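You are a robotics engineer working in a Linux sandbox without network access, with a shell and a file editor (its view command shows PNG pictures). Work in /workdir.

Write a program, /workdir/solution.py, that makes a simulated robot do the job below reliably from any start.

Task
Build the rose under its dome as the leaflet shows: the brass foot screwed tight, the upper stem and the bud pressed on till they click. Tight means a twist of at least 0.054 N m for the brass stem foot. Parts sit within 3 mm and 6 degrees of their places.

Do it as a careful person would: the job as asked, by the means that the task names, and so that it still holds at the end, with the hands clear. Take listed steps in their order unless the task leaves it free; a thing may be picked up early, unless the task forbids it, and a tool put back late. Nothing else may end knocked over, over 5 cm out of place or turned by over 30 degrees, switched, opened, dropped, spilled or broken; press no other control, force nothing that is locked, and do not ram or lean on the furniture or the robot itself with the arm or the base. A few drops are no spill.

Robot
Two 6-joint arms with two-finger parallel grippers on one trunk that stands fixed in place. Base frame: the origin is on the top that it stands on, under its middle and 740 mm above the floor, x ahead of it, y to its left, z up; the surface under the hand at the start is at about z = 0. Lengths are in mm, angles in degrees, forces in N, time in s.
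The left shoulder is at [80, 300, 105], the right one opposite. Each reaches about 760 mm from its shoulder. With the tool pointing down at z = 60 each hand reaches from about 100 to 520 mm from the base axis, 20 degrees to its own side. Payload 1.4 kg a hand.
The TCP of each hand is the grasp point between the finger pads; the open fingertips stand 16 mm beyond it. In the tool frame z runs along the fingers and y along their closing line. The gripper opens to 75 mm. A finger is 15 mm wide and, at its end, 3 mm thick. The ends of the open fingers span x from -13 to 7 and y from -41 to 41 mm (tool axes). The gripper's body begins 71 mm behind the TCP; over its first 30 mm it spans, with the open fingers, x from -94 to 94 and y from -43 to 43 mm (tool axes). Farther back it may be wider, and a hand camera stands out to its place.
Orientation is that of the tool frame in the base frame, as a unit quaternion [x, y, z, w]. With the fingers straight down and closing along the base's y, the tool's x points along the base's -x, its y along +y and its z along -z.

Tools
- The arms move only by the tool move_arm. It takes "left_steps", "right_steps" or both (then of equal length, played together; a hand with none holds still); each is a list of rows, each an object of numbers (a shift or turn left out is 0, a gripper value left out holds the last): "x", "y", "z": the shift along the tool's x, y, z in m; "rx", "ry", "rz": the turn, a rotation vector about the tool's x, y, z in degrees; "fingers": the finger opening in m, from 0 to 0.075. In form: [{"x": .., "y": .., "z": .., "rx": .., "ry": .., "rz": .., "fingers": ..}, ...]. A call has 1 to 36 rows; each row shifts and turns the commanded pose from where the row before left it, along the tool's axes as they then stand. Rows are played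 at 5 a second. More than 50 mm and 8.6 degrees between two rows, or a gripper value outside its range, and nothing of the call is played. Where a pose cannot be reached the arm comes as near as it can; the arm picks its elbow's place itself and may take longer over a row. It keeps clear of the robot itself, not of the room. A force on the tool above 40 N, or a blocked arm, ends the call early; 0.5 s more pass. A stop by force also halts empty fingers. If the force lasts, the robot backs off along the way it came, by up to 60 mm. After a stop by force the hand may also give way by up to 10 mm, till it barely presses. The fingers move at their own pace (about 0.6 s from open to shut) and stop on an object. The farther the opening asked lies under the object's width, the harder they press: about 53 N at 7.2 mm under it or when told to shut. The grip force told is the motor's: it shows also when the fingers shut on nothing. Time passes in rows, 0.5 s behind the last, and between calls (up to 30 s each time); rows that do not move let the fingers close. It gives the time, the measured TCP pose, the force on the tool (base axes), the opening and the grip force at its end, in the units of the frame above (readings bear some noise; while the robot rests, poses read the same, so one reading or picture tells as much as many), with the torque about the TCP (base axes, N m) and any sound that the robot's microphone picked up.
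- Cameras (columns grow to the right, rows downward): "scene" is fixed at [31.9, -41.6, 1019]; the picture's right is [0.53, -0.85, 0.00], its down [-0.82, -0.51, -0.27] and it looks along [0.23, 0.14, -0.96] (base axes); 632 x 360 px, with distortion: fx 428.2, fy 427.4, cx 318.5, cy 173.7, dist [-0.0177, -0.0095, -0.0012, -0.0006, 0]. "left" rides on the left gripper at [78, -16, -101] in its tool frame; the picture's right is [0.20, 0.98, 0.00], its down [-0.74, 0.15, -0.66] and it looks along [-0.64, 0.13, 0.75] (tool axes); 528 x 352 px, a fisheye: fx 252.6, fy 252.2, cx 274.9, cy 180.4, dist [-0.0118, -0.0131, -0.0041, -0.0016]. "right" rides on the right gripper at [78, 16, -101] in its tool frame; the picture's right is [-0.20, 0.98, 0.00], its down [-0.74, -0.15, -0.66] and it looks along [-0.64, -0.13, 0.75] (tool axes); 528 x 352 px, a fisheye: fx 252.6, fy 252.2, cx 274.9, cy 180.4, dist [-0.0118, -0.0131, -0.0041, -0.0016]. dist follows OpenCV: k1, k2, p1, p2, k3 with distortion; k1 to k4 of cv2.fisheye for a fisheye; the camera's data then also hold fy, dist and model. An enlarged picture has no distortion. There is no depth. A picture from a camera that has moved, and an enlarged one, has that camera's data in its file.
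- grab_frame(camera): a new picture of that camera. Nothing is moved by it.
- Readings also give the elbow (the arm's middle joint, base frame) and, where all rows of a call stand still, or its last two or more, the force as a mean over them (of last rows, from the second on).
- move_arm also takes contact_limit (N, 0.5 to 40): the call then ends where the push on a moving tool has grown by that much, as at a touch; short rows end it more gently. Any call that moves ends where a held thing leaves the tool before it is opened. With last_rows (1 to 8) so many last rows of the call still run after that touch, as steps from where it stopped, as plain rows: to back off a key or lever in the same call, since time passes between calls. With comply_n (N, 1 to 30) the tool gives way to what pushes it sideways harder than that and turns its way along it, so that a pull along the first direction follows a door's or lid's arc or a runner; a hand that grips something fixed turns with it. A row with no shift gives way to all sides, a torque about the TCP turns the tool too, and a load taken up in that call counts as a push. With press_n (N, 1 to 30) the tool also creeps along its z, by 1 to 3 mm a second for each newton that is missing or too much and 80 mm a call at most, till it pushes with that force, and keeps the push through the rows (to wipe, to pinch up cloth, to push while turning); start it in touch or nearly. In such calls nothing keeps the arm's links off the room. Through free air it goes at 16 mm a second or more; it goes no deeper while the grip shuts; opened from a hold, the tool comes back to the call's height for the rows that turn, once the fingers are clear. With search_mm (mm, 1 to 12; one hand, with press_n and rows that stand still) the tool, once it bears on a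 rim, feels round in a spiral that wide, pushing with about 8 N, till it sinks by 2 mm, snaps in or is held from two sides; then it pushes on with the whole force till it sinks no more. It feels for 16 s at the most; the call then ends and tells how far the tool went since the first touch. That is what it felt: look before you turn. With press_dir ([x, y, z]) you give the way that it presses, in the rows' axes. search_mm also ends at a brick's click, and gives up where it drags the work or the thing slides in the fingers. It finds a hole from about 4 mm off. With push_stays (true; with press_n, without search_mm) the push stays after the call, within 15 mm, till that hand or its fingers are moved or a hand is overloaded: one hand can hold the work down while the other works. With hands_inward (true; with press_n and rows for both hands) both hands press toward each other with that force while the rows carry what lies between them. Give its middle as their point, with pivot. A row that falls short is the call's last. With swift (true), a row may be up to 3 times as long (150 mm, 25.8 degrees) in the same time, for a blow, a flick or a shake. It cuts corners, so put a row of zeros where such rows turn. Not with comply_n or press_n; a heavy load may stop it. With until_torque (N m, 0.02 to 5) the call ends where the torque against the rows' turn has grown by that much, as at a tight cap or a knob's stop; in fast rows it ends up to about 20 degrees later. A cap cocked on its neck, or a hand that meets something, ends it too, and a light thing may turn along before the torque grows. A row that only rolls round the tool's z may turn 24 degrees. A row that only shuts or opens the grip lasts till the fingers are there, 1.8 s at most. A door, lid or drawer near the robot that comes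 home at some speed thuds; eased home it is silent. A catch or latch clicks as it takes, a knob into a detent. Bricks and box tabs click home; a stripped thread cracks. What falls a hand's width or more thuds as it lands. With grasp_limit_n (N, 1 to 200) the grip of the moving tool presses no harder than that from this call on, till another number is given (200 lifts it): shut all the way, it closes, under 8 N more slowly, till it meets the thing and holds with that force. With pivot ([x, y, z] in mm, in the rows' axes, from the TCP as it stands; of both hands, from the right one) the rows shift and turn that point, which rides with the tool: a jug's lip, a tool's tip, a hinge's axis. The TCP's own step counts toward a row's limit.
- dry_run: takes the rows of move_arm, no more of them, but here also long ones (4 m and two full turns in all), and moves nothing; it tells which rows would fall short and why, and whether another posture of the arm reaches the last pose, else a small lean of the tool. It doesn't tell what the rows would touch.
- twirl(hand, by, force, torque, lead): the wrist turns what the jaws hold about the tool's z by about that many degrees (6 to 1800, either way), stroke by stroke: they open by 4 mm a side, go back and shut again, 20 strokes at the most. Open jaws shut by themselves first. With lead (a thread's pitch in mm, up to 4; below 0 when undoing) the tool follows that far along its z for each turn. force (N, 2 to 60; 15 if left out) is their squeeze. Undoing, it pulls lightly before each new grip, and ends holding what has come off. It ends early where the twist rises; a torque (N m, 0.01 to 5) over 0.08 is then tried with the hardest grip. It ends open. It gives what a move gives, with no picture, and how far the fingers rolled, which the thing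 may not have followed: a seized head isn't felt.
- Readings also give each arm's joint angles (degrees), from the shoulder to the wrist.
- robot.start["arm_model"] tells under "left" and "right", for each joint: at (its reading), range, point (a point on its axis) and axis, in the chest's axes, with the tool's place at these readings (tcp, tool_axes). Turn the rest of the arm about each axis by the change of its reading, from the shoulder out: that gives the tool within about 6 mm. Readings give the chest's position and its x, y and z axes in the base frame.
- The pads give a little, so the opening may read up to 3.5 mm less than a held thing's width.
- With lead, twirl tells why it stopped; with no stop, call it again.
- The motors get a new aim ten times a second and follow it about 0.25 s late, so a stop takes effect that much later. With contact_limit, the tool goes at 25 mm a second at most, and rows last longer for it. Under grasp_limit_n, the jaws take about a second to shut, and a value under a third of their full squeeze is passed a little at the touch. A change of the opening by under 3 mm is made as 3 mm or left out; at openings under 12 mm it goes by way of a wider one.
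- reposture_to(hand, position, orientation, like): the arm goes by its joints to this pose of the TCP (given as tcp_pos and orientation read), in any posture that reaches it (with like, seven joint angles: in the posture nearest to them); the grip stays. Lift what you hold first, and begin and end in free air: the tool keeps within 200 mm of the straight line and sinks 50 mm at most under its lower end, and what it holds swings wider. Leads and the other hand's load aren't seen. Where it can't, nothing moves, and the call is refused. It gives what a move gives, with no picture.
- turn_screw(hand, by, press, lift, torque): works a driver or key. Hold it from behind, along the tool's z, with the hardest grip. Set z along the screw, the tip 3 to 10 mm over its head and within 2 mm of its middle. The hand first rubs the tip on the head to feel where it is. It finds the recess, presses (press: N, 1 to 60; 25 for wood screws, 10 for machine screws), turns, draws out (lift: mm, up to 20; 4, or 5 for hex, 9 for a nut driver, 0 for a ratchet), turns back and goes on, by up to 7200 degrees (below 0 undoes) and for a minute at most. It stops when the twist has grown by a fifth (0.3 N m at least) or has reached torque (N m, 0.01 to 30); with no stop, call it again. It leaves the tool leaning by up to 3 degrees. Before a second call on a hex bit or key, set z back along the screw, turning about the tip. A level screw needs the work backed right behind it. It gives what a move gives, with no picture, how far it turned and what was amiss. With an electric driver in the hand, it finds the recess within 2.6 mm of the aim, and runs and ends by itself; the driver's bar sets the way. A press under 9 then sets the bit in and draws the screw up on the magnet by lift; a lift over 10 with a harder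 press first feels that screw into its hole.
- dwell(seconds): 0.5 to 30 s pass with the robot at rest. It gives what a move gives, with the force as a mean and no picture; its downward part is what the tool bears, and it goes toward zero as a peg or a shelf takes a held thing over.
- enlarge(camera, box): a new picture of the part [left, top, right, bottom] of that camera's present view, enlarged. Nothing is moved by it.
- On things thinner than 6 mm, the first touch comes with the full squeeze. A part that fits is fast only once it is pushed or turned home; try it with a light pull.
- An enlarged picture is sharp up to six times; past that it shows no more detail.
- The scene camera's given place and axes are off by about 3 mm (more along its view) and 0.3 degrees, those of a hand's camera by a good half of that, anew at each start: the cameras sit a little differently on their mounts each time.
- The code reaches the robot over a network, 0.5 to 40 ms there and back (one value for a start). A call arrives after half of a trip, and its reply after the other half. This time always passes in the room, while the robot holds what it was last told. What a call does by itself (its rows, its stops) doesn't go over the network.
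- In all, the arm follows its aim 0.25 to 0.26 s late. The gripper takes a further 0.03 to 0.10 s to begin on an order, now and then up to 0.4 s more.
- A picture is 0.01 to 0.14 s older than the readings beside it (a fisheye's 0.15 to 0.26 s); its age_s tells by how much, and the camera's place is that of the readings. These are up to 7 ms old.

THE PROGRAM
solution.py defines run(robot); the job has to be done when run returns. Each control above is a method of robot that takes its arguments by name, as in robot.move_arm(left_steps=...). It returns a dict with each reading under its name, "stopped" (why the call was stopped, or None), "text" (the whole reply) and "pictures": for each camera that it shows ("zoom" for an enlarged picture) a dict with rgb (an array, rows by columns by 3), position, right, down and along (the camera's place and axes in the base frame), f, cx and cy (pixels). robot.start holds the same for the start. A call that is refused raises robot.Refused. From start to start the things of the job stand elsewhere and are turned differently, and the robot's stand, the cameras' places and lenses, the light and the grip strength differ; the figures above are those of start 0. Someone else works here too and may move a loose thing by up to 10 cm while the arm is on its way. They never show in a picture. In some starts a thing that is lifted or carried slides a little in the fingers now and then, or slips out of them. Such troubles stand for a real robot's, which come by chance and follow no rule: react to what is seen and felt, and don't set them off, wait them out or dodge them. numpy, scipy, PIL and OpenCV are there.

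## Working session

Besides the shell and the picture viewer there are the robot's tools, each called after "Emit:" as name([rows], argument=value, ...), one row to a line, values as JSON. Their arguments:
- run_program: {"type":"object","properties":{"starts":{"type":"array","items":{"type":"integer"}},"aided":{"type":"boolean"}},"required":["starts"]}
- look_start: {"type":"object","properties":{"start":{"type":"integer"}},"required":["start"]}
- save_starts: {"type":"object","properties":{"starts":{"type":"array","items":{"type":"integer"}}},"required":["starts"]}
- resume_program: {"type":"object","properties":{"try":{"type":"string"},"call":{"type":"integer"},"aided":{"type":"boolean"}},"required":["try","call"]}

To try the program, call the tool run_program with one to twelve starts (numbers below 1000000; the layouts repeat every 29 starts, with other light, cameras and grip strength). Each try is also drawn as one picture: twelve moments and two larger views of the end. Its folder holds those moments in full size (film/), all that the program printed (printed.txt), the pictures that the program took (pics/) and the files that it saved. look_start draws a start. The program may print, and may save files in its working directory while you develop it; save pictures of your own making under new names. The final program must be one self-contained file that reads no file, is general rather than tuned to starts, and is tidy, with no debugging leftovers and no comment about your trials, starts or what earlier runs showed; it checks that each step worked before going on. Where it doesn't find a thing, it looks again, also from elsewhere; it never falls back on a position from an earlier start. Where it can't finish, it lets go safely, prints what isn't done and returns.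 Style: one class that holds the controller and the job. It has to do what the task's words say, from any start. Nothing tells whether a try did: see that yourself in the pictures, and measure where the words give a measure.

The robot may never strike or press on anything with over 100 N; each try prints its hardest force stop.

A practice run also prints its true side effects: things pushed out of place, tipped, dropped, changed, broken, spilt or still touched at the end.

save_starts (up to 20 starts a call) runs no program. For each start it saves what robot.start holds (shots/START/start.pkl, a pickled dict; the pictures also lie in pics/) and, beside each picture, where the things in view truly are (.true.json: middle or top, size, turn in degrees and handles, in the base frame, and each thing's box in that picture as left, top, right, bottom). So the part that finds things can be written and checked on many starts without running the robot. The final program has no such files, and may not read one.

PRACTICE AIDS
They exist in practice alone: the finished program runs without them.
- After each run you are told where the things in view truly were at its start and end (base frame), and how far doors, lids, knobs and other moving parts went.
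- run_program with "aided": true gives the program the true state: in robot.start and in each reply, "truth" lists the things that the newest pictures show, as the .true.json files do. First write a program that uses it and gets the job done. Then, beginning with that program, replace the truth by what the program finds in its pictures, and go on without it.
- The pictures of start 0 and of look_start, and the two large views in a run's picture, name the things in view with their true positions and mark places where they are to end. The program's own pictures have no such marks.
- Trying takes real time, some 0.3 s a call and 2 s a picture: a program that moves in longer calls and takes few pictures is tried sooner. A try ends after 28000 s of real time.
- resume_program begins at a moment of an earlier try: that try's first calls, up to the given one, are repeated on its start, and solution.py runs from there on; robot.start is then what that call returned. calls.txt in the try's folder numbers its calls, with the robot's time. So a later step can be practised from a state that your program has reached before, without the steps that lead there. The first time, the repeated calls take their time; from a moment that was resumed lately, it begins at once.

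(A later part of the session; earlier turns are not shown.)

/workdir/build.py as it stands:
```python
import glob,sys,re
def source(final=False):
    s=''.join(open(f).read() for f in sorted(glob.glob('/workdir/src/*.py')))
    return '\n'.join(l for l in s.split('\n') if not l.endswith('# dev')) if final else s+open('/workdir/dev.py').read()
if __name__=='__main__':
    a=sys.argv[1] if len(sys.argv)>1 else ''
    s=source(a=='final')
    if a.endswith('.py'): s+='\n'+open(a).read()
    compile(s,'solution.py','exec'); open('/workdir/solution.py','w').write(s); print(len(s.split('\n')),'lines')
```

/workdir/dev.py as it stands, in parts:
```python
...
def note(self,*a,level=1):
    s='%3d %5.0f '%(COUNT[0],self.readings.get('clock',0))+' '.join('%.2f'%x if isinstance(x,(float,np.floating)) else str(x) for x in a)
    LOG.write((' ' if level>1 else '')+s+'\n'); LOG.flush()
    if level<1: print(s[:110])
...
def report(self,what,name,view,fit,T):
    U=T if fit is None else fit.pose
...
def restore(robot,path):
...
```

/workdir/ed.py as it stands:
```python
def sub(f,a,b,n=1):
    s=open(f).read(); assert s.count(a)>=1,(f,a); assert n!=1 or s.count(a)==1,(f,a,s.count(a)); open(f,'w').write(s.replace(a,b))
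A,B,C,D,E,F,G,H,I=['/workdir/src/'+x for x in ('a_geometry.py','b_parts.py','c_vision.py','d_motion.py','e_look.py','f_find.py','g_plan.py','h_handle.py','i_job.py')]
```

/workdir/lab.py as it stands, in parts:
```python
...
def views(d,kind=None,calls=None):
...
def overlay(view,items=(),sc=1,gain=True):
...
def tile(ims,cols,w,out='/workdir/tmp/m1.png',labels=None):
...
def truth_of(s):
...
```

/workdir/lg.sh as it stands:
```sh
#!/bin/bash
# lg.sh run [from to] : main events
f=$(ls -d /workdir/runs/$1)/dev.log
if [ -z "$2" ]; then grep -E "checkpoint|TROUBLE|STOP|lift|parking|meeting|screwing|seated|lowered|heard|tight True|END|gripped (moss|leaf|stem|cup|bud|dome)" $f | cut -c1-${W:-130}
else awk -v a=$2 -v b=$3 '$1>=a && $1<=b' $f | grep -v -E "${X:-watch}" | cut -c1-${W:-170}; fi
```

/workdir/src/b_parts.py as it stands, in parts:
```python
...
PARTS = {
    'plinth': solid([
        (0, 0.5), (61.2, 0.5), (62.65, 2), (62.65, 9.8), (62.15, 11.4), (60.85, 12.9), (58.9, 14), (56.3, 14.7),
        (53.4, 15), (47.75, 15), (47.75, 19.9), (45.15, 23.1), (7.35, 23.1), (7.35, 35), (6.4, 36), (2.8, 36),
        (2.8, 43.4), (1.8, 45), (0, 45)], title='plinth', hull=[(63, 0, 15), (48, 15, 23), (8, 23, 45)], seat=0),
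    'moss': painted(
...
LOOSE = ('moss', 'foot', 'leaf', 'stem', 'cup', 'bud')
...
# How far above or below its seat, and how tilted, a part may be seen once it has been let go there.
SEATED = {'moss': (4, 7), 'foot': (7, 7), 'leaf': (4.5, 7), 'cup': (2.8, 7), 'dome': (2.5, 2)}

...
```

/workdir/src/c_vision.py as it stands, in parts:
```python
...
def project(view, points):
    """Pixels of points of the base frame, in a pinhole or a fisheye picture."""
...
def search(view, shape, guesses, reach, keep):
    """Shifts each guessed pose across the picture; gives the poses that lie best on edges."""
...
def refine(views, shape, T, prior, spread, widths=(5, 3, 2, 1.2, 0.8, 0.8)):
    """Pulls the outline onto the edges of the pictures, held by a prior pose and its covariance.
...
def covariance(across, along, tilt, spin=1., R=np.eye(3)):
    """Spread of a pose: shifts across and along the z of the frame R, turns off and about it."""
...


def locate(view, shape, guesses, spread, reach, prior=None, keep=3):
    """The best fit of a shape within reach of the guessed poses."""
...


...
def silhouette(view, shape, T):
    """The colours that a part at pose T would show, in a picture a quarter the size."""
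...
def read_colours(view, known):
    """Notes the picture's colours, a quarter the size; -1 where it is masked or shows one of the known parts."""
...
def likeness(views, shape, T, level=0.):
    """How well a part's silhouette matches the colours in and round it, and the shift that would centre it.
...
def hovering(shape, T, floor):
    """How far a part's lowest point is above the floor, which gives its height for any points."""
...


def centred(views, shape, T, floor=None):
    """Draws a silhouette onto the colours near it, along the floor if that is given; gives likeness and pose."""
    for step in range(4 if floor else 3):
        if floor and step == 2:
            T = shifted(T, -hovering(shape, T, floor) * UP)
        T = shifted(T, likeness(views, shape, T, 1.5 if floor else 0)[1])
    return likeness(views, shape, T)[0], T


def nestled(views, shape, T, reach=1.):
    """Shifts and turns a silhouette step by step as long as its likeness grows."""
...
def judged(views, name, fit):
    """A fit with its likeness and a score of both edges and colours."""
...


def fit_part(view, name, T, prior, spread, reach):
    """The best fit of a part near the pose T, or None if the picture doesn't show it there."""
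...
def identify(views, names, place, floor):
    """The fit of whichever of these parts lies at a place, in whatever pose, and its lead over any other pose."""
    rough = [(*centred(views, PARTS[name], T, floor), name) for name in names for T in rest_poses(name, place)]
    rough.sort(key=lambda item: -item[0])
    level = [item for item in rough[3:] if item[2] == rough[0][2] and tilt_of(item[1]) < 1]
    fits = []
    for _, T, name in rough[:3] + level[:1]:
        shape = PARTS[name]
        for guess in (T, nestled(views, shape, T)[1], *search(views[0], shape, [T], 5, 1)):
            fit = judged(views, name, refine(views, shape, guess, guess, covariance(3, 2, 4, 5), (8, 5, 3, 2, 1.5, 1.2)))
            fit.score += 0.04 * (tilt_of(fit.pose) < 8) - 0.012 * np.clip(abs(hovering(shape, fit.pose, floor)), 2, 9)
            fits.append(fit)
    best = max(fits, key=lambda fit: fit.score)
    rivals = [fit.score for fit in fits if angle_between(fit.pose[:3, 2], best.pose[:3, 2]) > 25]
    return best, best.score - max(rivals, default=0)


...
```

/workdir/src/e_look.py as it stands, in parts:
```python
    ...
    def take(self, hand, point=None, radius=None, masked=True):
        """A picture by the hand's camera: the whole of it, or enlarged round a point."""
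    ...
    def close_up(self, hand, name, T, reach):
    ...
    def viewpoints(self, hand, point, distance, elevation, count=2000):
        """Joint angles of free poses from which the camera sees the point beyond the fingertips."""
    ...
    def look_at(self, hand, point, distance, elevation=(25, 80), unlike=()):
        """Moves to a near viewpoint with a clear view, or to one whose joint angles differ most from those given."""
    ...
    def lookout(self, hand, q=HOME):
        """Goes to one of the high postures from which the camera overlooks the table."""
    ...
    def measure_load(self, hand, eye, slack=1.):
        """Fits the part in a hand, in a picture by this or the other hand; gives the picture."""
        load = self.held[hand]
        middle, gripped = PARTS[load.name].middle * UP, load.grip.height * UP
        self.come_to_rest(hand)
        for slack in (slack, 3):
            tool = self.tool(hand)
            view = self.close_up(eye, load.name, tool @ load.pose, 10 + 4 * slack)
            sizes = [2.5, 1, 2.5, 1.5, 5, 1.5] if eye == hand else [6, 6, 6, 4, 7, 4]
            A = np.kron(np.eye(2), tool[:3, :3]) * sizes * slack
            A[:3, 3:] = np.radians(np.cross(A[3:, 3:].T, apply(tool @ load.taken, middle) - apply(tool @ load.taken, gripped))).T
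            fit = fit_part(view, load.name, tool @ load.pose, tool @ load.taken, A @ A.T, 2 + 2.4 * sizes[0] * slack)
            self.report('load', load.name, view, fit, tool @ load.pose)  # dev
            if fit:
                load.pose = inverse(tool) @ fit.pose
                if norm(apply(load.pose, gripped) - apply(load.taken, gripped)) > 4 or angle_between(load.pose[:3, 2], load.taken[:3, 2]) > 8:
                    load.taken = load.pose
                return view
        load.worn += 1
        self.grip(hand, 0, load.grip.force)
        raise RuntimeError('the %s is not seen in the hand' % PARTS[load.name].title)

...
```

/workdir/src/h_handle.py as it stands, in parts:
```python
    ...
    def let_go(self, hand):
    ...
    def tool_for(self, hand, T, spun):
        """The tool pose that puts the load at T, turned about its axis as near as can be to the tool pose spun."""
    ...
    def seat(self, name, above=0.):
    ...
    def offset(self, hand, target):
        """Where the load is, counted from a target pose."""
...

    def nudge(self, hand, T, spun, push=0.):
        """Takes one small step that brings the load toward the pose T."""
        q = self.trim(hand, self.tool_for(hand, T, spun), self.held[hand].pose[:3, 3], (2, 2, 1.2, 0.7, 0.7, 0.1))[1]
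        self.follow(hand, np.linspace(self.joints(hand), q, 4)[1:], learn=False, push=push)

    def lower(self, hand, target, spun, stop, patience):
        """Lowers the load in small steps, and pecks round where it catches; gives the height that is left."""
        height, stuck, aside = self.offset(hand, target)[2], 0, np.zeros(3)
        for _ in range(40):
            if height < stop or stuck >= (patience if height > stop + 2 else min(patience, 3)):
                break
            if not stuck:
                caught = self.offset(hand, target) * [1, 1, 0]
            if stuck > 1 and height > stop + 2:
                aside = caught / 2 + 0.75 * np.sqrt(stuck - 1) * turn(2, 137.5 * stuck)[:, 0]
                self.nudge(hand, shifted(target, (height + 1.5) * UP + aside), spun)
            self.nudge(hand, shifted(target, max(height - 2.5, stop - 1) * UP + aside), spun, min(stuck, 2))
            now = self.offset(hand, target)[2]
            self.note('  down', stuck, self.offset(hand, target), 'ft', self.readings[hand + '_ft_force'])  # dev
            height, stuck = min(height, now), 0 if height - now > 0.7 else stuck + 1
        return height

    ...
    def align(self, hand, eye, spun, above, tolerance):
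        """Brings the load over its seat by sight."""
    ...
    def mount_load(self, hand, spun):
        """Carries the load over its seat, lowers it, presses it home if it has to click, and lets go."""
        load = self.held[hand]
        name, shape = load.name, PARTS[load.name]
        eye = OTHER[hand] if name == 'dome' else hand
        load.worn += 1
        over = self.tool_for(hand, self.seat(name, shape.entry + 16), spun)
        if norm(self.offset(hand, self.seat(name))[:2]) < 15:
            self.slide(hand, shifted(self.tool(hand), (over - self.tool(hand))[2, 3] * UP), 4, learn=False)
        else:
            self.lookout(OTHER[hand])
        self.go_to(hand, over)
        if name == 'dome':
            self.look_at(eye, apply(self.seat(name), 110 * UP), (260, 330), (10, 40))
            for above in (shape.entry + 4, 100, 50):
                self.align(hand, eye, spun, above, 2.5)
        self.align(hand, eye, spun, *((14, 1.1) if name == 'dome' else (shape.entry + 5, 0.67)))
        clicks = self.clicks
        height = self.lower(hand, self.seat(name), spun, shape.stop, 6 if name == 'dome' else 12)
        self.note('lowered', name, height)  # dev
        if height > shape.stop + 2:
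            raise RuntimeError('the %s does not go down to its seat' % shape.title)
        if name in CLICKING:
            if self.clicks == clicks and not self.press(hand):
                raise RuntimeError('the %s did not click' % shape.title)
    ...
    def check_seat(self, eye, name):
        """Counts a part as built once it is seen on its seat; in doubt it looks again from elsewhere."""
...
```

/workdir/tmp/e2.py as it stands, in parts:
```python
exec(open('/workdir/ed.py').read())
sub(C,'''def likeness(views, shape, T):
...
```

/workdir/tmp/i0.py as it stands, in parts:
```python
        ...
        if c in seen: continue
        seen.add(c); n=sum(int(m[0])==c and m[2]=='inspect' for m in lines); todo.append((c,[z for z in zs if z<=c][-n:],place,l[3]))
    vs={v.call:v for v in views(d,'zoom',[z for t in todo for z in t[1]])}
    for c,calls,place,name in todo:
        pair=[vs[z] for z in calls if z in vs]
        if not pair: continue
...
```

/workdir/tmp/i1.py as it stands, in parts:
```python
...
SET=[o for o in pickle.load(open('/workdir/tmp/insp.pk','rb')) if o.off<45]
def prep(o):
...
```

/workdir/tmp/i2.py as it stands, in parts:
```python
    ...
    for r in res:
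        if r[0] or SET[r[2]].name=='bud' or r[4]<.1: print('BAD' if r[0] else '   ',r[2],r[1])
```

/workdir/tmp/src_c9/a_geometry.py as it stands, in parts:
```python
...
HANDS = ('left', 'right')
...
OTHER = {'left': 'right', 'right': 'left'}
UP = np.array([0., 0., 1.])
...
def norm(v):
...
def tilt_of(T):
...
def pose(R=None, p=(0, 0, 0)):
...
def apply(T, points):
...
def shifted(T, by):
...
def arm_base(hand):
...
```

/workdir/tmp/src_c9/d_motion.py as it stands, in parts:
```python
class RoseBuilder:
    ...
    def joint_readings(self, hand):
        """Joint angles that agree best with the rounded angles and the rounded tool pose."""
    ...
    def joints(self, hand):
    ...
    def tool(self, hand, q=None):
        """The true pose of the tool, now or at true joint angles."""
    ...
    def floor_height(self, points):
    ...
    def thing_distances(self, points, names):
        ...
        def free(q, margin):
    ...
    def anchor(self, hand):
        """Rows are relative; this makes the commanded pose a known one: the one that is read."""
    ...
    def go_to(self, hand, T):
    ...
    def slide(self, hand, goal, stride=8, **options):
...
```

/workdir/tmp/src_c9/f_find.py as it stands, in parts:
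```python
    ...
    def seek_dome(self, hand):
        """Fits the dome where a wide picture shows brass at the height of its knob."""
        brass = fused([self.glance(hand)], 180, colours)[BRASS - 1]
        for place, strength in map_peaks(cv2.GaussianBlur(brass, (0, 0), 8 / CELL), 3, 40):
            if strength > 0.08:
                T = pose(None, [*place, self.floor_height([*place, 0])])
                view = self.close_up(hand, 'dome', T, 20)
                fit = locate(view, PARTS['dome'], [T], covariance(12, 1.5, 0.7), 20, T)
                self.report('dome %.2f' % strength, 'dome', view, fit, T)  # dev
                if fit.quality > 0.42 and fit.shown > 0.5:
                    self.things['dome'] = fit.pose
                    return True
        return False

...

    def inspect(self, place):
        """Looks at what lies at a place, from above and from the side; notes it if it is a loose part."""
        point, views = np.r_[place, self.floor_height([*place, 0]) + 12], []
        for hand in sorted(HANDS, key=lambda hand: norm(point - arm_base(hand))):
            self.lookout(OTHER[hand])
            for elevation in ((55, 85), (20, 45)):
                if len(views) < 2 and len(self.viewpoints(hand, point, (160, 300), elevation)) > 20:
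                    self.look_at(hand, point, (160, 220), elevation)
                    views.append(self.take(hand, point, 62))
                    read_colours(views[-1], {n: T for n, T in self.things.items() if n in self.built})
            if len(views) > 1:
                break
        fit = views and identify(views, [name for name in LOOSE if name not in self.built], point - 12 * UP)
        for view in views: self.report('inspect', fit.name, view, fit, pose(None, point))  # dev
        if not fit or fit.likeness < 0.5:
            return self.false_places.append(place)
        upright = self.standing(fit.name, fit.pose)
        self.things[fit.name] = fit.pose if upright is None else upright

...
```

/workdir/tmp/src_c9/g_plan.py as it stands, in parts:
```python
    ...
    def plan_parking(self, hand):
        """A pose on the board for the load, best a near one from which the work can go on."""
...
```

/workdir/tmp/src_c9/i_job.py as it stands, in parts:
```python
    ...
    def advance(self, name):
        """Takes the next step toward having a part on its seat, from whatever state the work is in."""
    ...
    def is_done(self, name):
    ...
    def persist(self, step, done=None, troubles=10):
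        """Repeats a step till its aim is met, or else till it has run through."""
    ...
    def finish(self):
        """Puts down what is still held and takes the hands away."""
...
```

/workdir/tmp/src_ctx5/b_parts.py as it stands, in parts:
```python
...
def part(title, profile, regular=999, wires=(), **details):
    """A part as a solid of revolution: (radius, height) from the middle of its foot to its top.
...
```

View /workdir/tmp/m1.png

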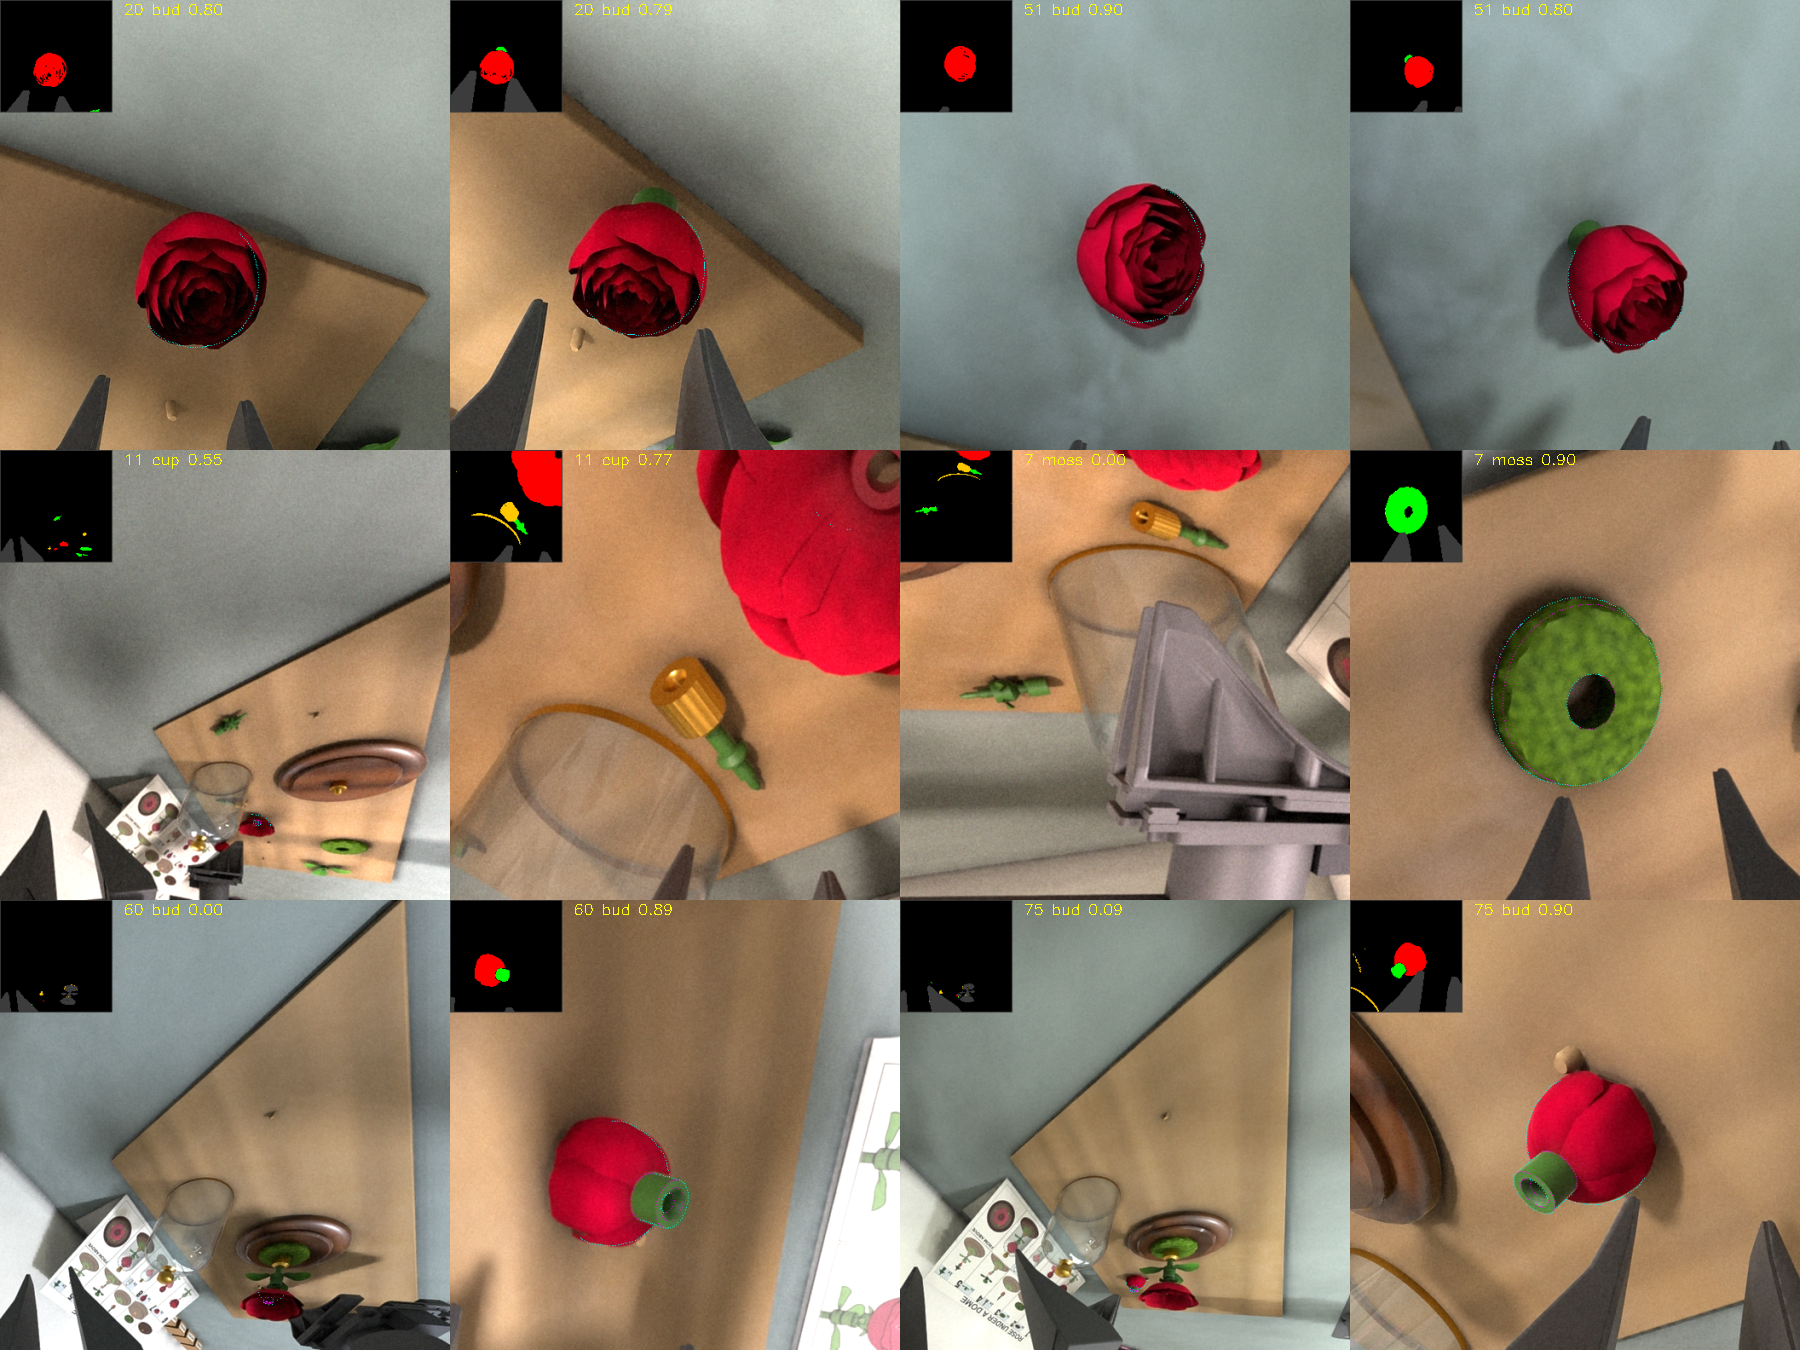

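```bash
cd /workdir && python - <<'E'
s=open('tmp/i0.py').read()
s=s.replace("todo.append((c,[z for z in zs if z<=c][-n:],place,l[3]))","todo.append((c,[z for z in zs if z<=c][-6:],place,l[3]))")
s=s.replace("pair=[vs[z] for z in calls if z in vs]","pair=[vs[z] for z in calls if z in vs]; pair=[v for v in pair if norm(project(v,np.r_[place,16])-np.array(v.free.shape[::-1])/2)<70 and v.f*62/norm(v.pose[:3,3]-np.r_[place,16])>190][-2:]")
open('tmp/i0.py','w').write(s)
E
python tmp/i0.py 2>&1 | tail -3 | cut -c1-400
cat > tmp/i4.py <<'E'
exec(open('/workdir/tmp/i1.py').read())
ims=[];labs=[]; sh=PARTS['bud']
for k,o in enumerate(SET):
    if o.name!='bud' or o.truth['tilt']>5: continue
    b=prep(o); c=np.array(o.truth['centre'],float); T=pose(None,[c[0],c[1],round((c[2]-20.5)/9)*9])
    l0,T=centred(o.views,sh,T,b.floor_height); f=judged(o.views,'bud',refine(o.views,sh,T,T,covariance(3,1,1,5),(5,3,2,1.5,1.2)))
    print(k,o.run,'centred %.2f'%l0,T[:3,3]-c*[1,1,0],'refined q %.2f like %.2f'%(f.quality,f.likeness),f.pose[:3,3]-c*[1,1,0])
    v=o.views[-1]; P=np.array([[0,0,0],[0,255,0],[255,0,0],[255,200,0],[60,60,60]],np.uint8)
    d=silhouette(v,sh,f.pose); u=project(v,apply(f.pose,[0,0,20])).astype(int); cr=lambda im,s:im[max(0,u[1]*s//4-32*s):u[1]*s//4+32*s,max(0,u[0]*s//4-32*s):u[0]*s//4+32*s]
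    if len(ims)<18: ims+=[cr(overlay(v,[(sh,f.pose)]),4),cv2.resize(cr(P[v.paints]//2+P[d]//2,1),None,fx=4,fy=4,interpolation=0)]; labs+=[k,k]
tile(ims,6,300,labels=labs)
E
python tmp/i4.py
```

```text
87 [('045_start32', 142, 'foot', 'bud', 99), ('045_start32', 992, 'bud', 'leaf', 20)]
3 040_start38 centred 0.92 [ 0.61 -2.41  9.05] refined q 0.71 like 0.92 [ 0.25 -2.48  8.61]
8 043_start29 centred 0.89 [3.34 1.84 9.01] refined q 0.55 like 0.84 [4.72 2.46 9.32]
18 043_start36 centred 0.86 [-1.23 -0.54  8.96] refined q 0.60 like 0.85 [-1.16 -1.13  8.08]
31 044_start31 centred 0.91 [ 2.65 -0.85 -0.  ] refined q 0.77 like 0.91 [ 2.1  -0.76 -0.26]
37 044_start35 centred 0.92 [-0.16 -0.9   9.  ] refined q 0.78 like 0.89 [-0.38 -0.69  8.42]
42 044_start42 centred 0.92 [-0.04  0.69  9.  ] refined q 0.55 like 0.90 [-0.1  -0.88  7.14]
46 045_start30 centred 0.93 [ 0.17  2.83 -0.  ] refined q 0.70 like 0.93 [ 0.42  2.64 -0.17]
59 045_start34 centred 0.92 [ 0.44 -1.21  9.19] refined q 0.75 like 0.91 [ 0.26  0.2  10.46]
65 045_start37 centred 0.91 [ 1.46 -0.57  9.26] refined q 0.63 like 0.90 [ 2.   -0.86  9.16]
72 045_start39 centred 0.92 [ 0.95  0.13 -0.  ] refined q 0.76 like 0.91 [ 0.92  0.09 -0.1 ]
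78 045_start40 centred 0.87 [-1.39 -0.05  9.41] refined q 0.65 like 0.87 [-1.99  0.75 11.05]
```

View /workdir/tmp/m1.png

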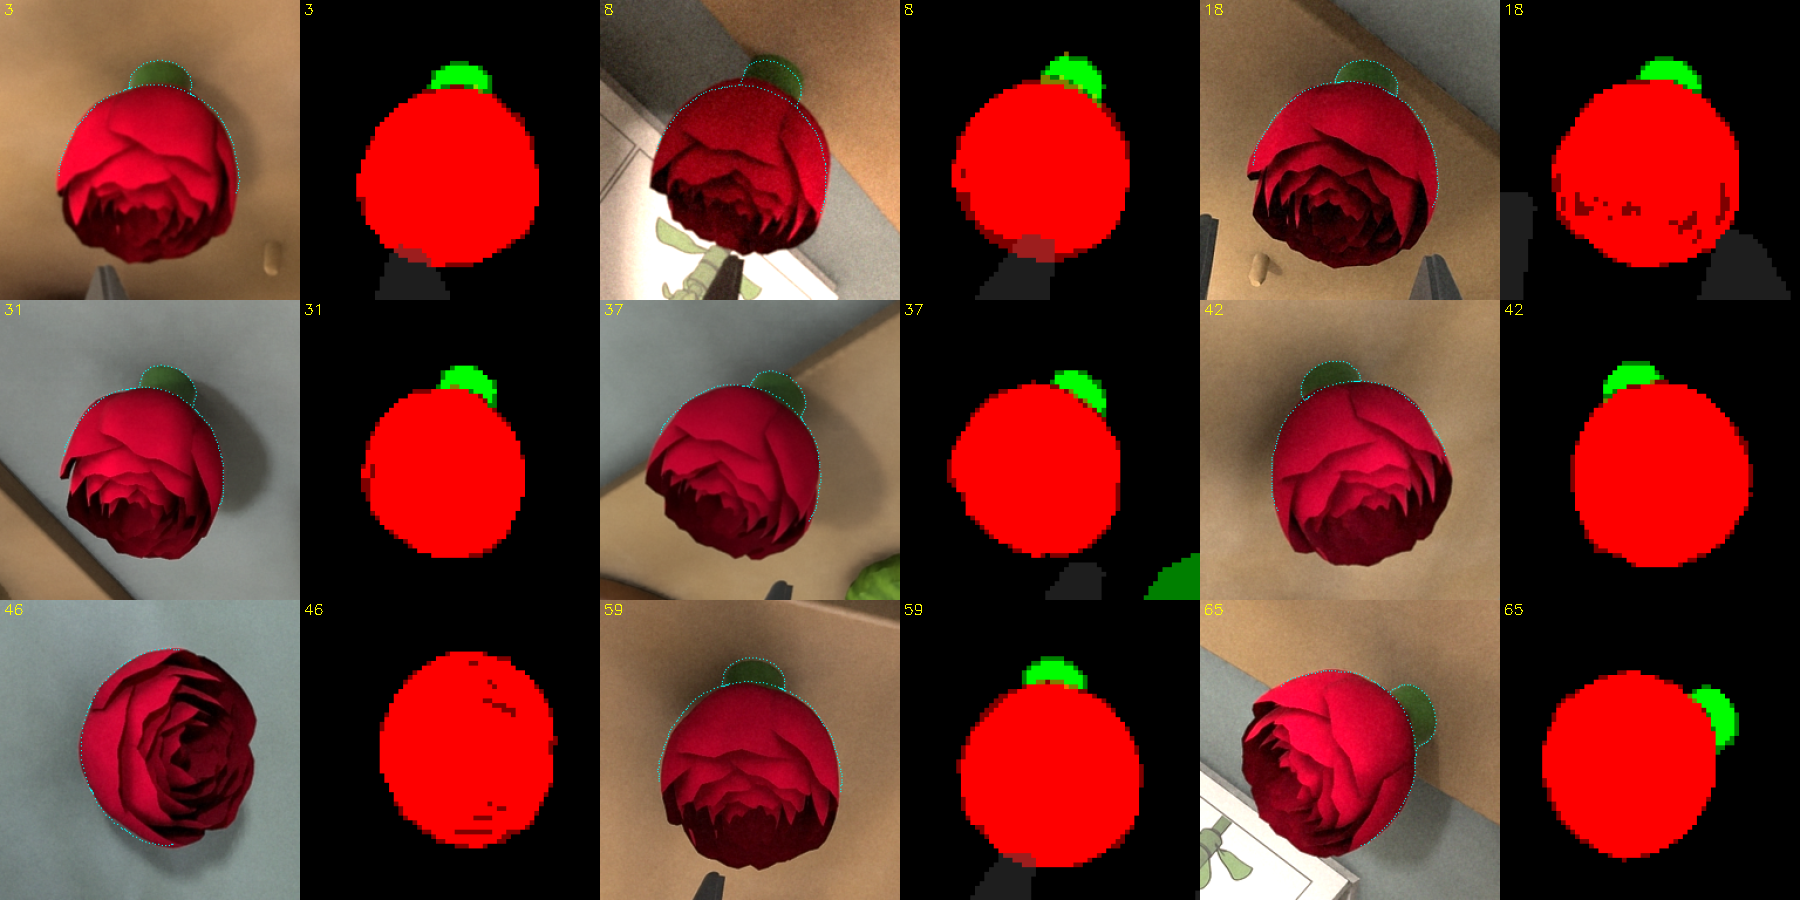

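```bash
cd /workdir && sed -i 's/\/2)<70 and v.f\*62\/norm(v.pose\[:3,3\]-np.r_\[place,16\])>190/\/2)<130 and v.f*62\/norm(v.pose[:3,3]-np.r_[place,16])>150/' tmp/i0.py && python tmp/i0.py | cut -c1-200 && cat > tmp/e3.py <<'E'
exec(open('/workdir/ed.py').read())
sub(C,'''    for step in range(4 if floor else 3):
        if floor and step == 2:
            T = shifted(T, -hovering(shape, T, floor) * UP)
        T = shifted(T, likeness(views, shape, T, 1.5 if floor else 0)[1])
    return likeness(views, shape, T)[0], T
''','''    for _ in range(6 if floor else 3):
        shift = likeness(views, shape, T, 50 if floor else 0)[1]
        T = shifted(T, shift)
        drop = hovering(shape, T, floor) if floor else 0
        T = shifted(T, -drop * UP)
        if norm(shift) + abs(drop) < 0.3:
            break
    return likeness(views, shape, T)[0], T
''')
sub(C,'''        for guess in (T, nestled(views, shape, T)[1], *search(views[0], shape, [T], 5, 1)):
            fit = judged(views, name, refine(views, shape, guess, guess, covariance(3, 2, 4, 5), (8, 5, 3, 2, 1.5, 1.2)))
''','''        guesses = [T, T, nestled(views, shape, T)[1], *search(views[0], shape, [T], 5, 1)]
        for guess, slack in zip(guesses, (1, 3, 3, 3)):
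            spread, widths = covariance(3, slack, 1.3 * slack, 5), (3 * slack, 2 * slack, 3, 2, 1.5, 1.2)
            fit = judged(views, name, refine(views, shape, guess, guess, spread, widths))
''')
E
python tmp/e3.py; sed -i 's/or r\[4\]<.1:/or r[4]<.06:/' tmp/i2.py; time OMP_NUM_THREADS=1 python tmp/i2.py 2>&1 | tail -40 | cut -c1-170
```

```text
95 [('045_start32', 142, 'foot', 'bud', 99), ('045_start32', 992, 'bud', 'leaf', 20)]
94 bad 3 t 1.841327986818679
    1 040_start38  126 moss true tilt   0 | moss tilt   1 err  1.8 float  0.4 q 0.48 like 0.89 el [61. 45.] apart 16 lead 0.04
    3 040_start38  134 bud  true tilt   0 | bud  tilt   1 err  2.7 float -0.5 q 0.71 like 0.92 el [56. 42.] apart 17 lead 0.23
    9 043_start29  139 bud  true tilt   0 | bud  tilt   1 err  2.5 float  1.4 q 0.75 like 0.88 el [57. 37.] apart 27 lead 0.33
    15 043_start33  132 bud  true tilt   0 | bud  tilt   1 err  1.2 float  0.1 q 0.75 like 0.89 el [55. 36.] apart 21 lead 0.26
    20 043_start36  134 bud  true tilt   0 | bud  tilt   1 err  1.8 float -1.0 q 0.60 like 0.85 el [60. 44.] apart 16 lead 0.16
    27 043_start41  132 bud  true tilt 180 | bud  tilt 179 err  2.3 float  0.5 q 0.81 like 0.87 el [55. 43.] apart 13 lead 0.32
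    33 044_start31  140 bud  true tilt   0 | bud  tilt   1 err  2.6 float  2.0 q 0.71 like 0.91 el [63. 40.] apart 24 lead 0.25
BAD 34 044_start31  152 foot true tilt  97 | foot tilt  97 err  7.2 float -0.4 q 0.74 like 0.83 el [55. 42.] apart 24 lead 0.59
    39 044_start35  169 bud  true tilt   0 | bud  tilt   1 err  1.2 float  0.1 q 0.68 like 0.89 el [54. 41.] apart 21 lead 0.19
BAD 41 044_start35  204 foot true tilt  97 | foot tilt  97 err  7.1 float -1.3 q 0.68 like 0.72 el [56. 45.] apart 18 lead 0.61
    45 044_start42  138 bud  true tilt   0 | bud  tilt   1 err  1.0 float -0.2 q 0.58 like 0.92 el [59. 44.] apart 19 lead 0.17
    51 045_start30  140 bud  true tilt   0 | bud  tilt   1 err  4.0 float -2.7 q 0.60 like 0.91 el [59. 44.] apart 17 lead 0.17
    59 045_start32  183 bud  true tilt  71 | bud  tilt  72 err  6.0 float  0.6 q 0.65 like 0.90 el [59. 44.] apart 17 lead 0.09
    60 045_start32  970 bud  true tilt 180 | bud  tilt 179 err  1.2 float -1.9 q 0.63 like 0.89 el [62. 46.] apart 17 lead 0.44
BAD 61 045_start32  992 leaf true tilt   0 | bud  tilt 110 err 64.3 float -0.7 q 0.29 like 0.10 el [53. 43.] apart 17 lead 0.00
    65 045_start34  137 bud  true tilt   0 | bud  tilt   0 err  1.9 float  1.4 q 0.75 like 0.91 el [57. 42.] apart 15 lead 0.25
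    68 045_start34  850 bud  true tilt 180 | bud  tilt 179 err  1.5 float  0.4 q 0.75 like 0.83 el [78. 34.] apart 48 lead 0.43
    72 045_start37  141 bud  true tilt   0 | bud  tilt   0 err  2.1 float  1.1 q 0.67 like 0.91 el [56. 39.] apart 22 lead 0.25
    75 045_start37  813 bud  true tilt 180 | bud  tilt 180 err  1.7 float  0.1 q 0.65 like 0.87 el [75. 38.] apart 41 lead 0.32
    79 045_start39  140 bud  true tilt   0 | bud  tilt   1 err  1.5 float -0.3 q 0.73 like 0.91 el [55. 38.] apart 18 lead 0.17
    85 045_start40  130 bud  true tilt   0 | bud  tilt   0 err  3.2 float  2.0 q 0.65 like 0.87 el [61. 43.] apart 22 lead 0.24
    89 045_start43  128 moss true tilt   0 | moss tilt   1 err  3.1 float  1.5 q 0.51 like 0.88 el [63. 41.] apart 27 lead 0.04
    91 045_start43  137 bud  true tilt   0 | bud  tilt   1 err  0.3 float -0.3 q 0.69 like 0.90 el [59. 39.] apart 23 lead 0.20
real	1m28.613s
user	2m50.620s
sys	0m1.667s
```

```bash
cd /workdir && cat > tmp/e4.py <<'E'
exec(open('/workdir/ed.py').read())
s=open(F).read(); a=s.index('    def inspect(self, place):'); b=s.index('        if not fit or fit.likeness < 0.5:')
s=s[:a]+'''    def inspect(self, place):
        """Looks at what lies at a place from two sides, or more if in doubt; notes it if it is a loose part."""
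        point, views, fit = np.r_[place, self.floor_height([*place, 0]) + 12], [], None
        names, built = [n for n in LOOSE if n not in self.built], {n: self.things[n] for n in self.built}
        hands = sorted(HANDS, key=lambda hand: norm(point - arm_base(hand)))
        for hand, elevation in product(hands, ((60, 88), (20, 40), (40, 65))):
            self.lookout(OTHER[hand])
            if len(self.viewpoints(hand, point, (160, 300), elevation)) < 20:
                continue
            self.look_at(hand, point, (160, 220), elevation, [self.joints(hand)] * (len(views) > 1))
            views.append(self.take(hand, point, 62))
            read_colours(views[-1], built)
            fit, lead = identify(views, names, point - 12 * UP, self.floor_height)
            self.note('lead', fit.name, lead, len(views))  # dev
            if len(views) > (3 if fit.name == 'bud' and fit.likeness > 0.5 and lead < 0.12 else 1):
                break
        for view in views: self.report('inspect', fit.name, view, fit, pose(None, point))  # dev
'''+s[b:]
open(F,'w').write(s)
sub(H,'''        load = self.held[hand]
        self.lookout(OTHER[hand])
        target = self.plan_parking(hand)
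''','''        load = self.held[hand]
        if self.round_rose(hand):
            self.lower(hand, self.seat('dome'), self.tool(hand), 1, 2)
            return self.let_go(hand)
        self.lookout(OTHER[hand])
        target = self.plan_parking(hand)
''')
sub(H,'''    def nudge(self, hand, T, spun, push=0.):''','''    def round_rose(self, hand):
        """Whether the hand holds the dome, and that stands round the rose."""
        aside, height = np.split(self.offset(hand, self.seat('dome')), [2])
        return self.held[hand].name == 'dome' and norm(aside) < 25 and height < PARTS['dome'].entry

    def nudge(self, hand, T, spun, push=0.):''')
sub(H,'''        for _ in range(40):
            if height < stop or''','''        for _ in range(40 + int(max(height - 25, 0) / 2)):
            if height < stop or''')
sub(H,'''        over = self.tool_for(hand, self.seat(name, shape.entry + 16), spun)
        if norm(self.offset(hand, self.seat(name))[:2]) < 15:
            self.slide(hand, shifted(self.tool(hand), (over - self.tool(hand))[2, 3] * UP), 4, learn=False)
        else:
            self.lookout(OTHER[hand])
        self.go_to(hand, over)
        if name == 'dome':
            self.look_at(eye, apply(self.seat(name), 110 * UP), (260, 330), (10, 40))
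            for above in (shape.entry + 4, 100, 50):
                self.align(hand, eye, spun, above, 2.5)
''','''        if self.round_rose(hand):
            spun = self.tool(hand)
        else:
            over = self.tool_for(hand, self.seat(name, shape.entry + 16), spun)
            if norm(self.offset(hand, self.seat(name))[:2]) < 15:
                self.slide(hand, shifted(self.tool(hand), (over - self.tool(hand))[2, 3] * UP), 4, learn=False)
            else:
                self.lookout(OTHER[hand])
            self.go_to(hand, over)
        if name == 'dome':
            self.look_at(eye, apply(self.seat(name), 125 * UP), (260, 330), (10, 40))
            for above in (shape.entry + 4, 100, 50):
                if above < self.offset(hand, self.seat(name))[2] + 15:
                    self.align(hand, eye, spun, above, 2.5)
''')
sub(B,"'dome': (2.5, 2)}","'dome': (3, 1.6)}")
E
python tmp/e4.py; cat > x20.py <<'E'
def run(robot):
    b=restore(robot,'/workdir/runs/045_start30/cp_dome.pk')
    b.persist(b.refresh); b.persist(lambda: b.advance('dome'), lambda: b.is_done('dome')); b.finish(); b.note('END',b.built,level=0)
E
python build.py x20.py; grep checkpoint runs/045_start30/dev.log | tail -2; grep -n "" runs/045_start30/calls.txt | sed -n '924,927p' | cut -c1-120; tail -12 runs/045_start30/dev.log | cut -c1-150
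```

```text
2220 lines
845  1807 checkpoint bud 845
925  1971 checkpoint dome 925
924:924 1968.4 s move_arm
925:925 1971.3 s move_arm
926:926 1971.3 s enlarge
927:927 1974.8 s move_arm
 1034  2173 watch right plinth 0.69 0.62 [ 2.    0.11 -0.56]
 1034  2173 watch right dome 0.57 0.95 [0.83 5.17 0.27]
 1036  2176 watch right plinth 0.68 0.63 [ 1.97  0.12 -0.57]
 1036  2176 watch right dome 0.56 0.95 [1.06 4.69 0.6 ]
 1038  2180 watch right plinth 0.65 0.62 [ 2.04  0.15 -0.55]
 1038  2180 watch right dome 0.56 0.95 [1.54 4.34 0.59]
1040  2183 base 0.46 0.81 [ 1.99  1.39 -1.09]
1041  2183 measure dome left q 0.49 like 0.00 shown 0.98 [314.11 -65.32  18.95] tilt 2.03 shift [ 1.76 -2.48 -6.92] turn 2.36
1041  2183 seated dome [ 1.72 -2.51 -5.47] 2.36
 1042  2183 watch right plinth 0.59 0.69 [ 0.21  0.27 -0.76]
 1044  2188 watch right plinth 0.59 0.69 [ 0.   -0.12 -0.72]
1049  2205 END ['moss', 'foot', 'leaf', 'stem', 'cup', 'bud', 'dome']
```

Emit:
resume_program(try="045_start30", call=925, aided=true)

```text
start 30: the program ran to its end; ended at 2150 s after 91 calls; force stops 0; side effects: none; picture: runs/046_start30/film.png
truly, at the start (base frame, mm): round plinth middle [310.0, -64.0, 32.0], turned -93.0 degrees; moss ring middle [302.0, 46.0, 15.0], turned 77.0 degrees; leaf trio middle [275.0, 237.0, 16.0], turned 135.0 degrees; petal cup middle [403.0, 82.0, 23.0], turned 143.0 degrees; clear dome middle [405.0, -204.0, 100.0], turned -93.0 degrees; brass stem foot middle [268.0, -148.0, 16.0], turned 163.0 degrees; upper stem middle [171.0, -264.0, 8.0], turned -102.0 degrees; inner bud middle [377.0, 316.0, 20.0], turned -95.0 degrees; rose dome board middle [340.0, -66.0, 9.0], turned -93.0 degrees; kraft stock box middle [688.0, 304.0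, 23.0], turned -88.0 degrees; kraft stock box middle [688.0, 396.0, 23.0], turned -94.0 degrees; rose dome leaflet middle [610.0, 3.0, 133.0], turned -89.0 degrees; kraft stock box middle [688.0, 488.0, 23.0], turned -87.0 degrees
truly, at the end (base frame, mm): round plinth middle [311.0, -65.0, 32.0], turned -94.0 degrees; moss ring middle [311.0, -64.0, 38.0], turned 80.0 degrees; leaf trio middle [318.0, -63.0, 88.0], turned 10.0 degrees; petal cup middle [310.0, -65.0, 133.0], turned 115.0 degrees; clear dome middle [311.0, -64.0, 115.0], turned -64.0 degrees; brass stem foot middle [311.0, -65.0, 73.0], turned 2.0 degrees; upper stem middle [311.0, -65.0, 114.0], turned -124.0 degrees; inner bud middle [311.0, -65.0, 147.0], turned -164.0 degrees; rose dome board middle [341.0, -66.0, 9.0], turned -93.0 degrees
1016  2150 END ['moss', 'foot', 'leaf', 'stem', 'cup', 'bud', 'dome']
```

```bash
cd /workdir && X='down|watch|TEXT|base' W=140 bash lg.sh 046_start30 926 1016 | grep -E "offset|seated|lowered|load" | tail -12; cat > tmp/s1.py <<'E'
exec(open('/workdir/lab.py').read())
from multiprocessing import Pool
def one(d):
    out=[]; L=[l.split() for l in open(d+'/dev.log')]; calls={int(l[0]):l for l in L if len(l)>5 and l[2]=='dome' and l[4]=='dome'}
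    for v in views(d,'zoom',calls):
        l=' '.join(calls[v.call]); P=np.array(l.split('[')[1].split(']')[0].split(),float); S=np.array(l.split('[')[2].split(']')[0].split(),float)
        T=pose(None,P-S); t=(v.truth or truth_of(int(d.split('start')[1])%29))['dome']['centre']
        f=fit_part(v,'dome',T,T,covariance(12,1.5,.7),14); 
        out.append('%s %d start off %.0f | glass q %s off %.1f | brass %s'%(d[-7:],v.call,norm(T[:2,3]-t[:2]),calls[v.call][7],norm(P[:2]-t[:2]),f and 'q %.2f sh %.2f off %.1f tilt %.1f'%(f.quality,f.shown,norm(f.pose[:2,3]-t[:2]),tilt_of(f.pose))))
    return out
if __name__=='__main__':
    with Pool(2) as p: print('\n'.join(sum(p.map(one,sorted(glob.glob('/workdir/runs/04[345]_start*'))),[])))
E
OMP_NUM_THREADS=1 python tmp/s1.py 2>&1 | tail -30
```

```text
981  2080 load dome left q 0.53 like 0.00 shown 0.78 [307.89 -64.25 125.11] tilt 0.25 shift [0.19 0.75 0.34] turn 0.04
982  2080 offset dome [-1.21  0.   99.11] 0.25
983  2080 load dome left q 0.52 like 0.00 shown 0.79 [308.16 -66.31 123.78] tilt 0.48 shift [ 0.27 -2.06 -1.33] turn 0.23
984  2080 offset dome [-1.02 -2.09 97.72] 0.48
987  2089 load dome left q 0.65 like 0.00 shown 0.76 [308.41 -63.46  77.17] tilt 0.16 shift [-0.05  1.67  1.28] turn 0.33
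988  2089 offset dome [-0.47  0.72 51.33] 0.16
989  2089 load dome left q 0.65 like 0.00 shown 0.76 [308.29 -63.01  77.47] tilt 0.09 shift [-0.12  0.45  0.3 ] turn 0.07
990  2089 offset dome [-0.62  1.13 51.59] 0.09
1000  2114 load dome left q 0.66 like 0.00 shown 0.75 [308.99 -63.52  40.54] tilt 0.26 shift [-0.31  0.85  0.24] turn 0.17
1001  2114 offset dome [-0.17  0.67 14.85] 0.26
1005  2125 lowered dome 0.91
1011  2133 seated dome [-0.09  0.91  0.78] 0.00
start29 61 start off 1 | glass q 0.58 off 3.2 | brass q 0.59 sh 1.00 off 2.3 tilt 0.1
start33 59 start off 9 | glass q 0.66 off 5.1 | brass q 0.68 sh 1.00 off 3.7 tilt 0.3
start36 58 start off 3 | glass q 0.70 off 2.4 | brass q 0.65 sh 1.00 off 2.2 tilt 0.3
start41 63 start off 8 | glass q 0.71 off 4.5 | brass q 0.69 sh 1.00 off 3.6 tilt 0.3
start31 62 start off 3 | glass q 0.68 off 1.8 | brass q 0.71 sh 1.00 off 1.9 tilt 0.2
start35 57 start off 16 | glass q 0.65 off 8.3 | brass q 0.70 sh 1.00 off 6.8 tilt 0.8
start35 92 start off 10 | glass q 0.64 off 4.4 | brass q 0.69 sh 1.00 off 3.3 tilt 0.5
start42 61 start off 7 | glass q 0.71 off 8.4 | brass q 0.69 sh 1.00 off 7.8 tilt 0.3
start30 59 start off 3 | glass q 0.61 off 3.8 | brass q 0.61 sh 1.00 off 3.4 tilt 0.2
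start32 66 start off 6 | glass q 0.61 off 5.1 | brass q 0.61 sh 1.00 off 4.5 tilt 0.5
start34 66 start off 7 | glass q 0.71 off 2.2 | brass q 0.76 sh 1.00 off 1.0 tilt 0.3
start37 66 start off 1 | glass q 0.69 off 3.1 | brass q 0.69 sh 1.00 off 3.0 tilt 0.2
start39 60 start off 3 | glass q 0.61 off 2.6 | brass q 0.61 sh 1.00 off 2.4 tilt 0.2
start40 59 start off 5 | glass q 0.61 off 4.8 | brass q 0.66 sh 1.00 off 4.6 tilt 0.3
start43 62 start off 1 | glass q 0.64 off 1.6 | brass q 0.69 sh 1.00 off 1.0 tilt 0.2
```

```bash
cd /workdir && cat > tmp/e5.py <<'E'
exec(open('/workdir/ed.py').read())
sub(F,'''                T = pose(None, [*place, self.floor_height([*place, 0])])
                view = self.close_up(hand, 'dome', T, 20)
                fit = locate(view, PARTS['dome'], [T], covariance(12, 1.5, 0.7), 20, T)
''','''                T, spread = pose(None, [*place, self.floor_height([*place, 0])]), covariance(12, 1.5, 0.7)
                if 'bud' in self.built and self.thing_distances(T[:3, 3] + 10 * UP, ['plinth']) < 0:
                    T, spread = self.seat('dome'), covariance(6, 3, 2.5)
                view = self.close_up(hand, 'dome', T, 20)
                fit = locate(view, PARTS['dome'], [T], spread, 20, T)
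''')
E
python tmp/e5.py; cat > x21.py <<'E'
def run(robot):
    b=restore(robot,'/workdir/runs/045_start30/cp_dome.pk'); COUNT[0]=1049
    b.readings.update({k:v for k,v in robot.start.items() if k!='pictures'}); b.read={h:b.joint_readings(h) for h in HANDS}
    for h in HANDS: b.anchor(h)
    b.things['dome']=b.seat('dome')
    try: b.check_seat('left','dome')
    except RuntimeError as e: b.note('TROUBLE',e,level=0)
    b.things.pop('dome',None)
    b.persist(lambda: b.advance('dome'), lambda: b.is_done('dome')); b.finish(); b.note('END',b.built,level=0)
E
python build.py x21.py; tail -2 runs/045_start30/calls.txt
```

```text
2228 lines
1048 2201.5 s move_arm
1049 2204.9 s move_arm
```

Emit:
resume_program(try="045_start30", call=1049, aided=true)

```text
start 30: the program ran to its end; ended at 2424 s after 113 calls; force stops 0; side effects: none; picture: runs/047_start30/film.png
truly, at the start (base frame, mm): round plinth middle [310.0, -64.0, 32.0], turned -93.0 degrees; moss ring middle [302.0, 46.0, 15.0], turned 77.0 degrees; leaf trio middle [275.0, 237.0, 16.0], turned 135.0 degrees; petal cup middle [403.0, 82.0, 23.0], turned 143.0 degrees; clear dome middle [405.0, -204.0, 100.0], turned -93.0 degrees; brass stem foot middle [268.0, -148.0, 16.0], turned 163.0 degrees; upper stem middle [171.0, -264.0, 8.0], turned -102.0 degrees; inner bud middle [377.0, 316.0, 20.0], turned -95.0 degrees; rose dome board middle [340.0, -66.0, 9.0], turned -93.0 degrees; kraft stock box middle [688.0, 304.0, 23.0], turned -88.0 degrees; kraft stock box middle [688.0, 396.0, 23.0], turned -94.0 degrees; rose dome leaflet middle [610.0, 3.0, 133.0], turned -89.0 degrees; kraft stock box middle [688.0, 488.0, 23.0], turned -87.0 degrees
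truly, at the end (base frame, mm): round plinth middle [311.0, -65.0, 32.0], turned -94.0 degrees; moss ring middle [311.0, -64.0, 38.0], turned 80.0 degrees; leaf trio middle [318.0, -63.0, 88.0], turned 10.0 degrees; petal cup middle [310.0, -65.0, 133.0], turned 115.0 degrees; clear dome middle [310.0, -63.0, 115.0], turned -73.0 degrees; brass stem foot middle [311.0, -65.0, 73.0], turned 2.0 degrees; upper stem middle [311.0, -65.0, 114.0], turned -124.0 degrees; inner bud middle [311.0, -65.0, 147.0], turned -164.0 degrees; rose dome board middle [341.0, -66.0, 9.0], turned -93.0 degrees
1082  2259 TROUBLE the dome does not sit right
1162  2424 END ['moss', 'foot', 'leaf', 'stem', 'cup', 'bud', 'dome']
```

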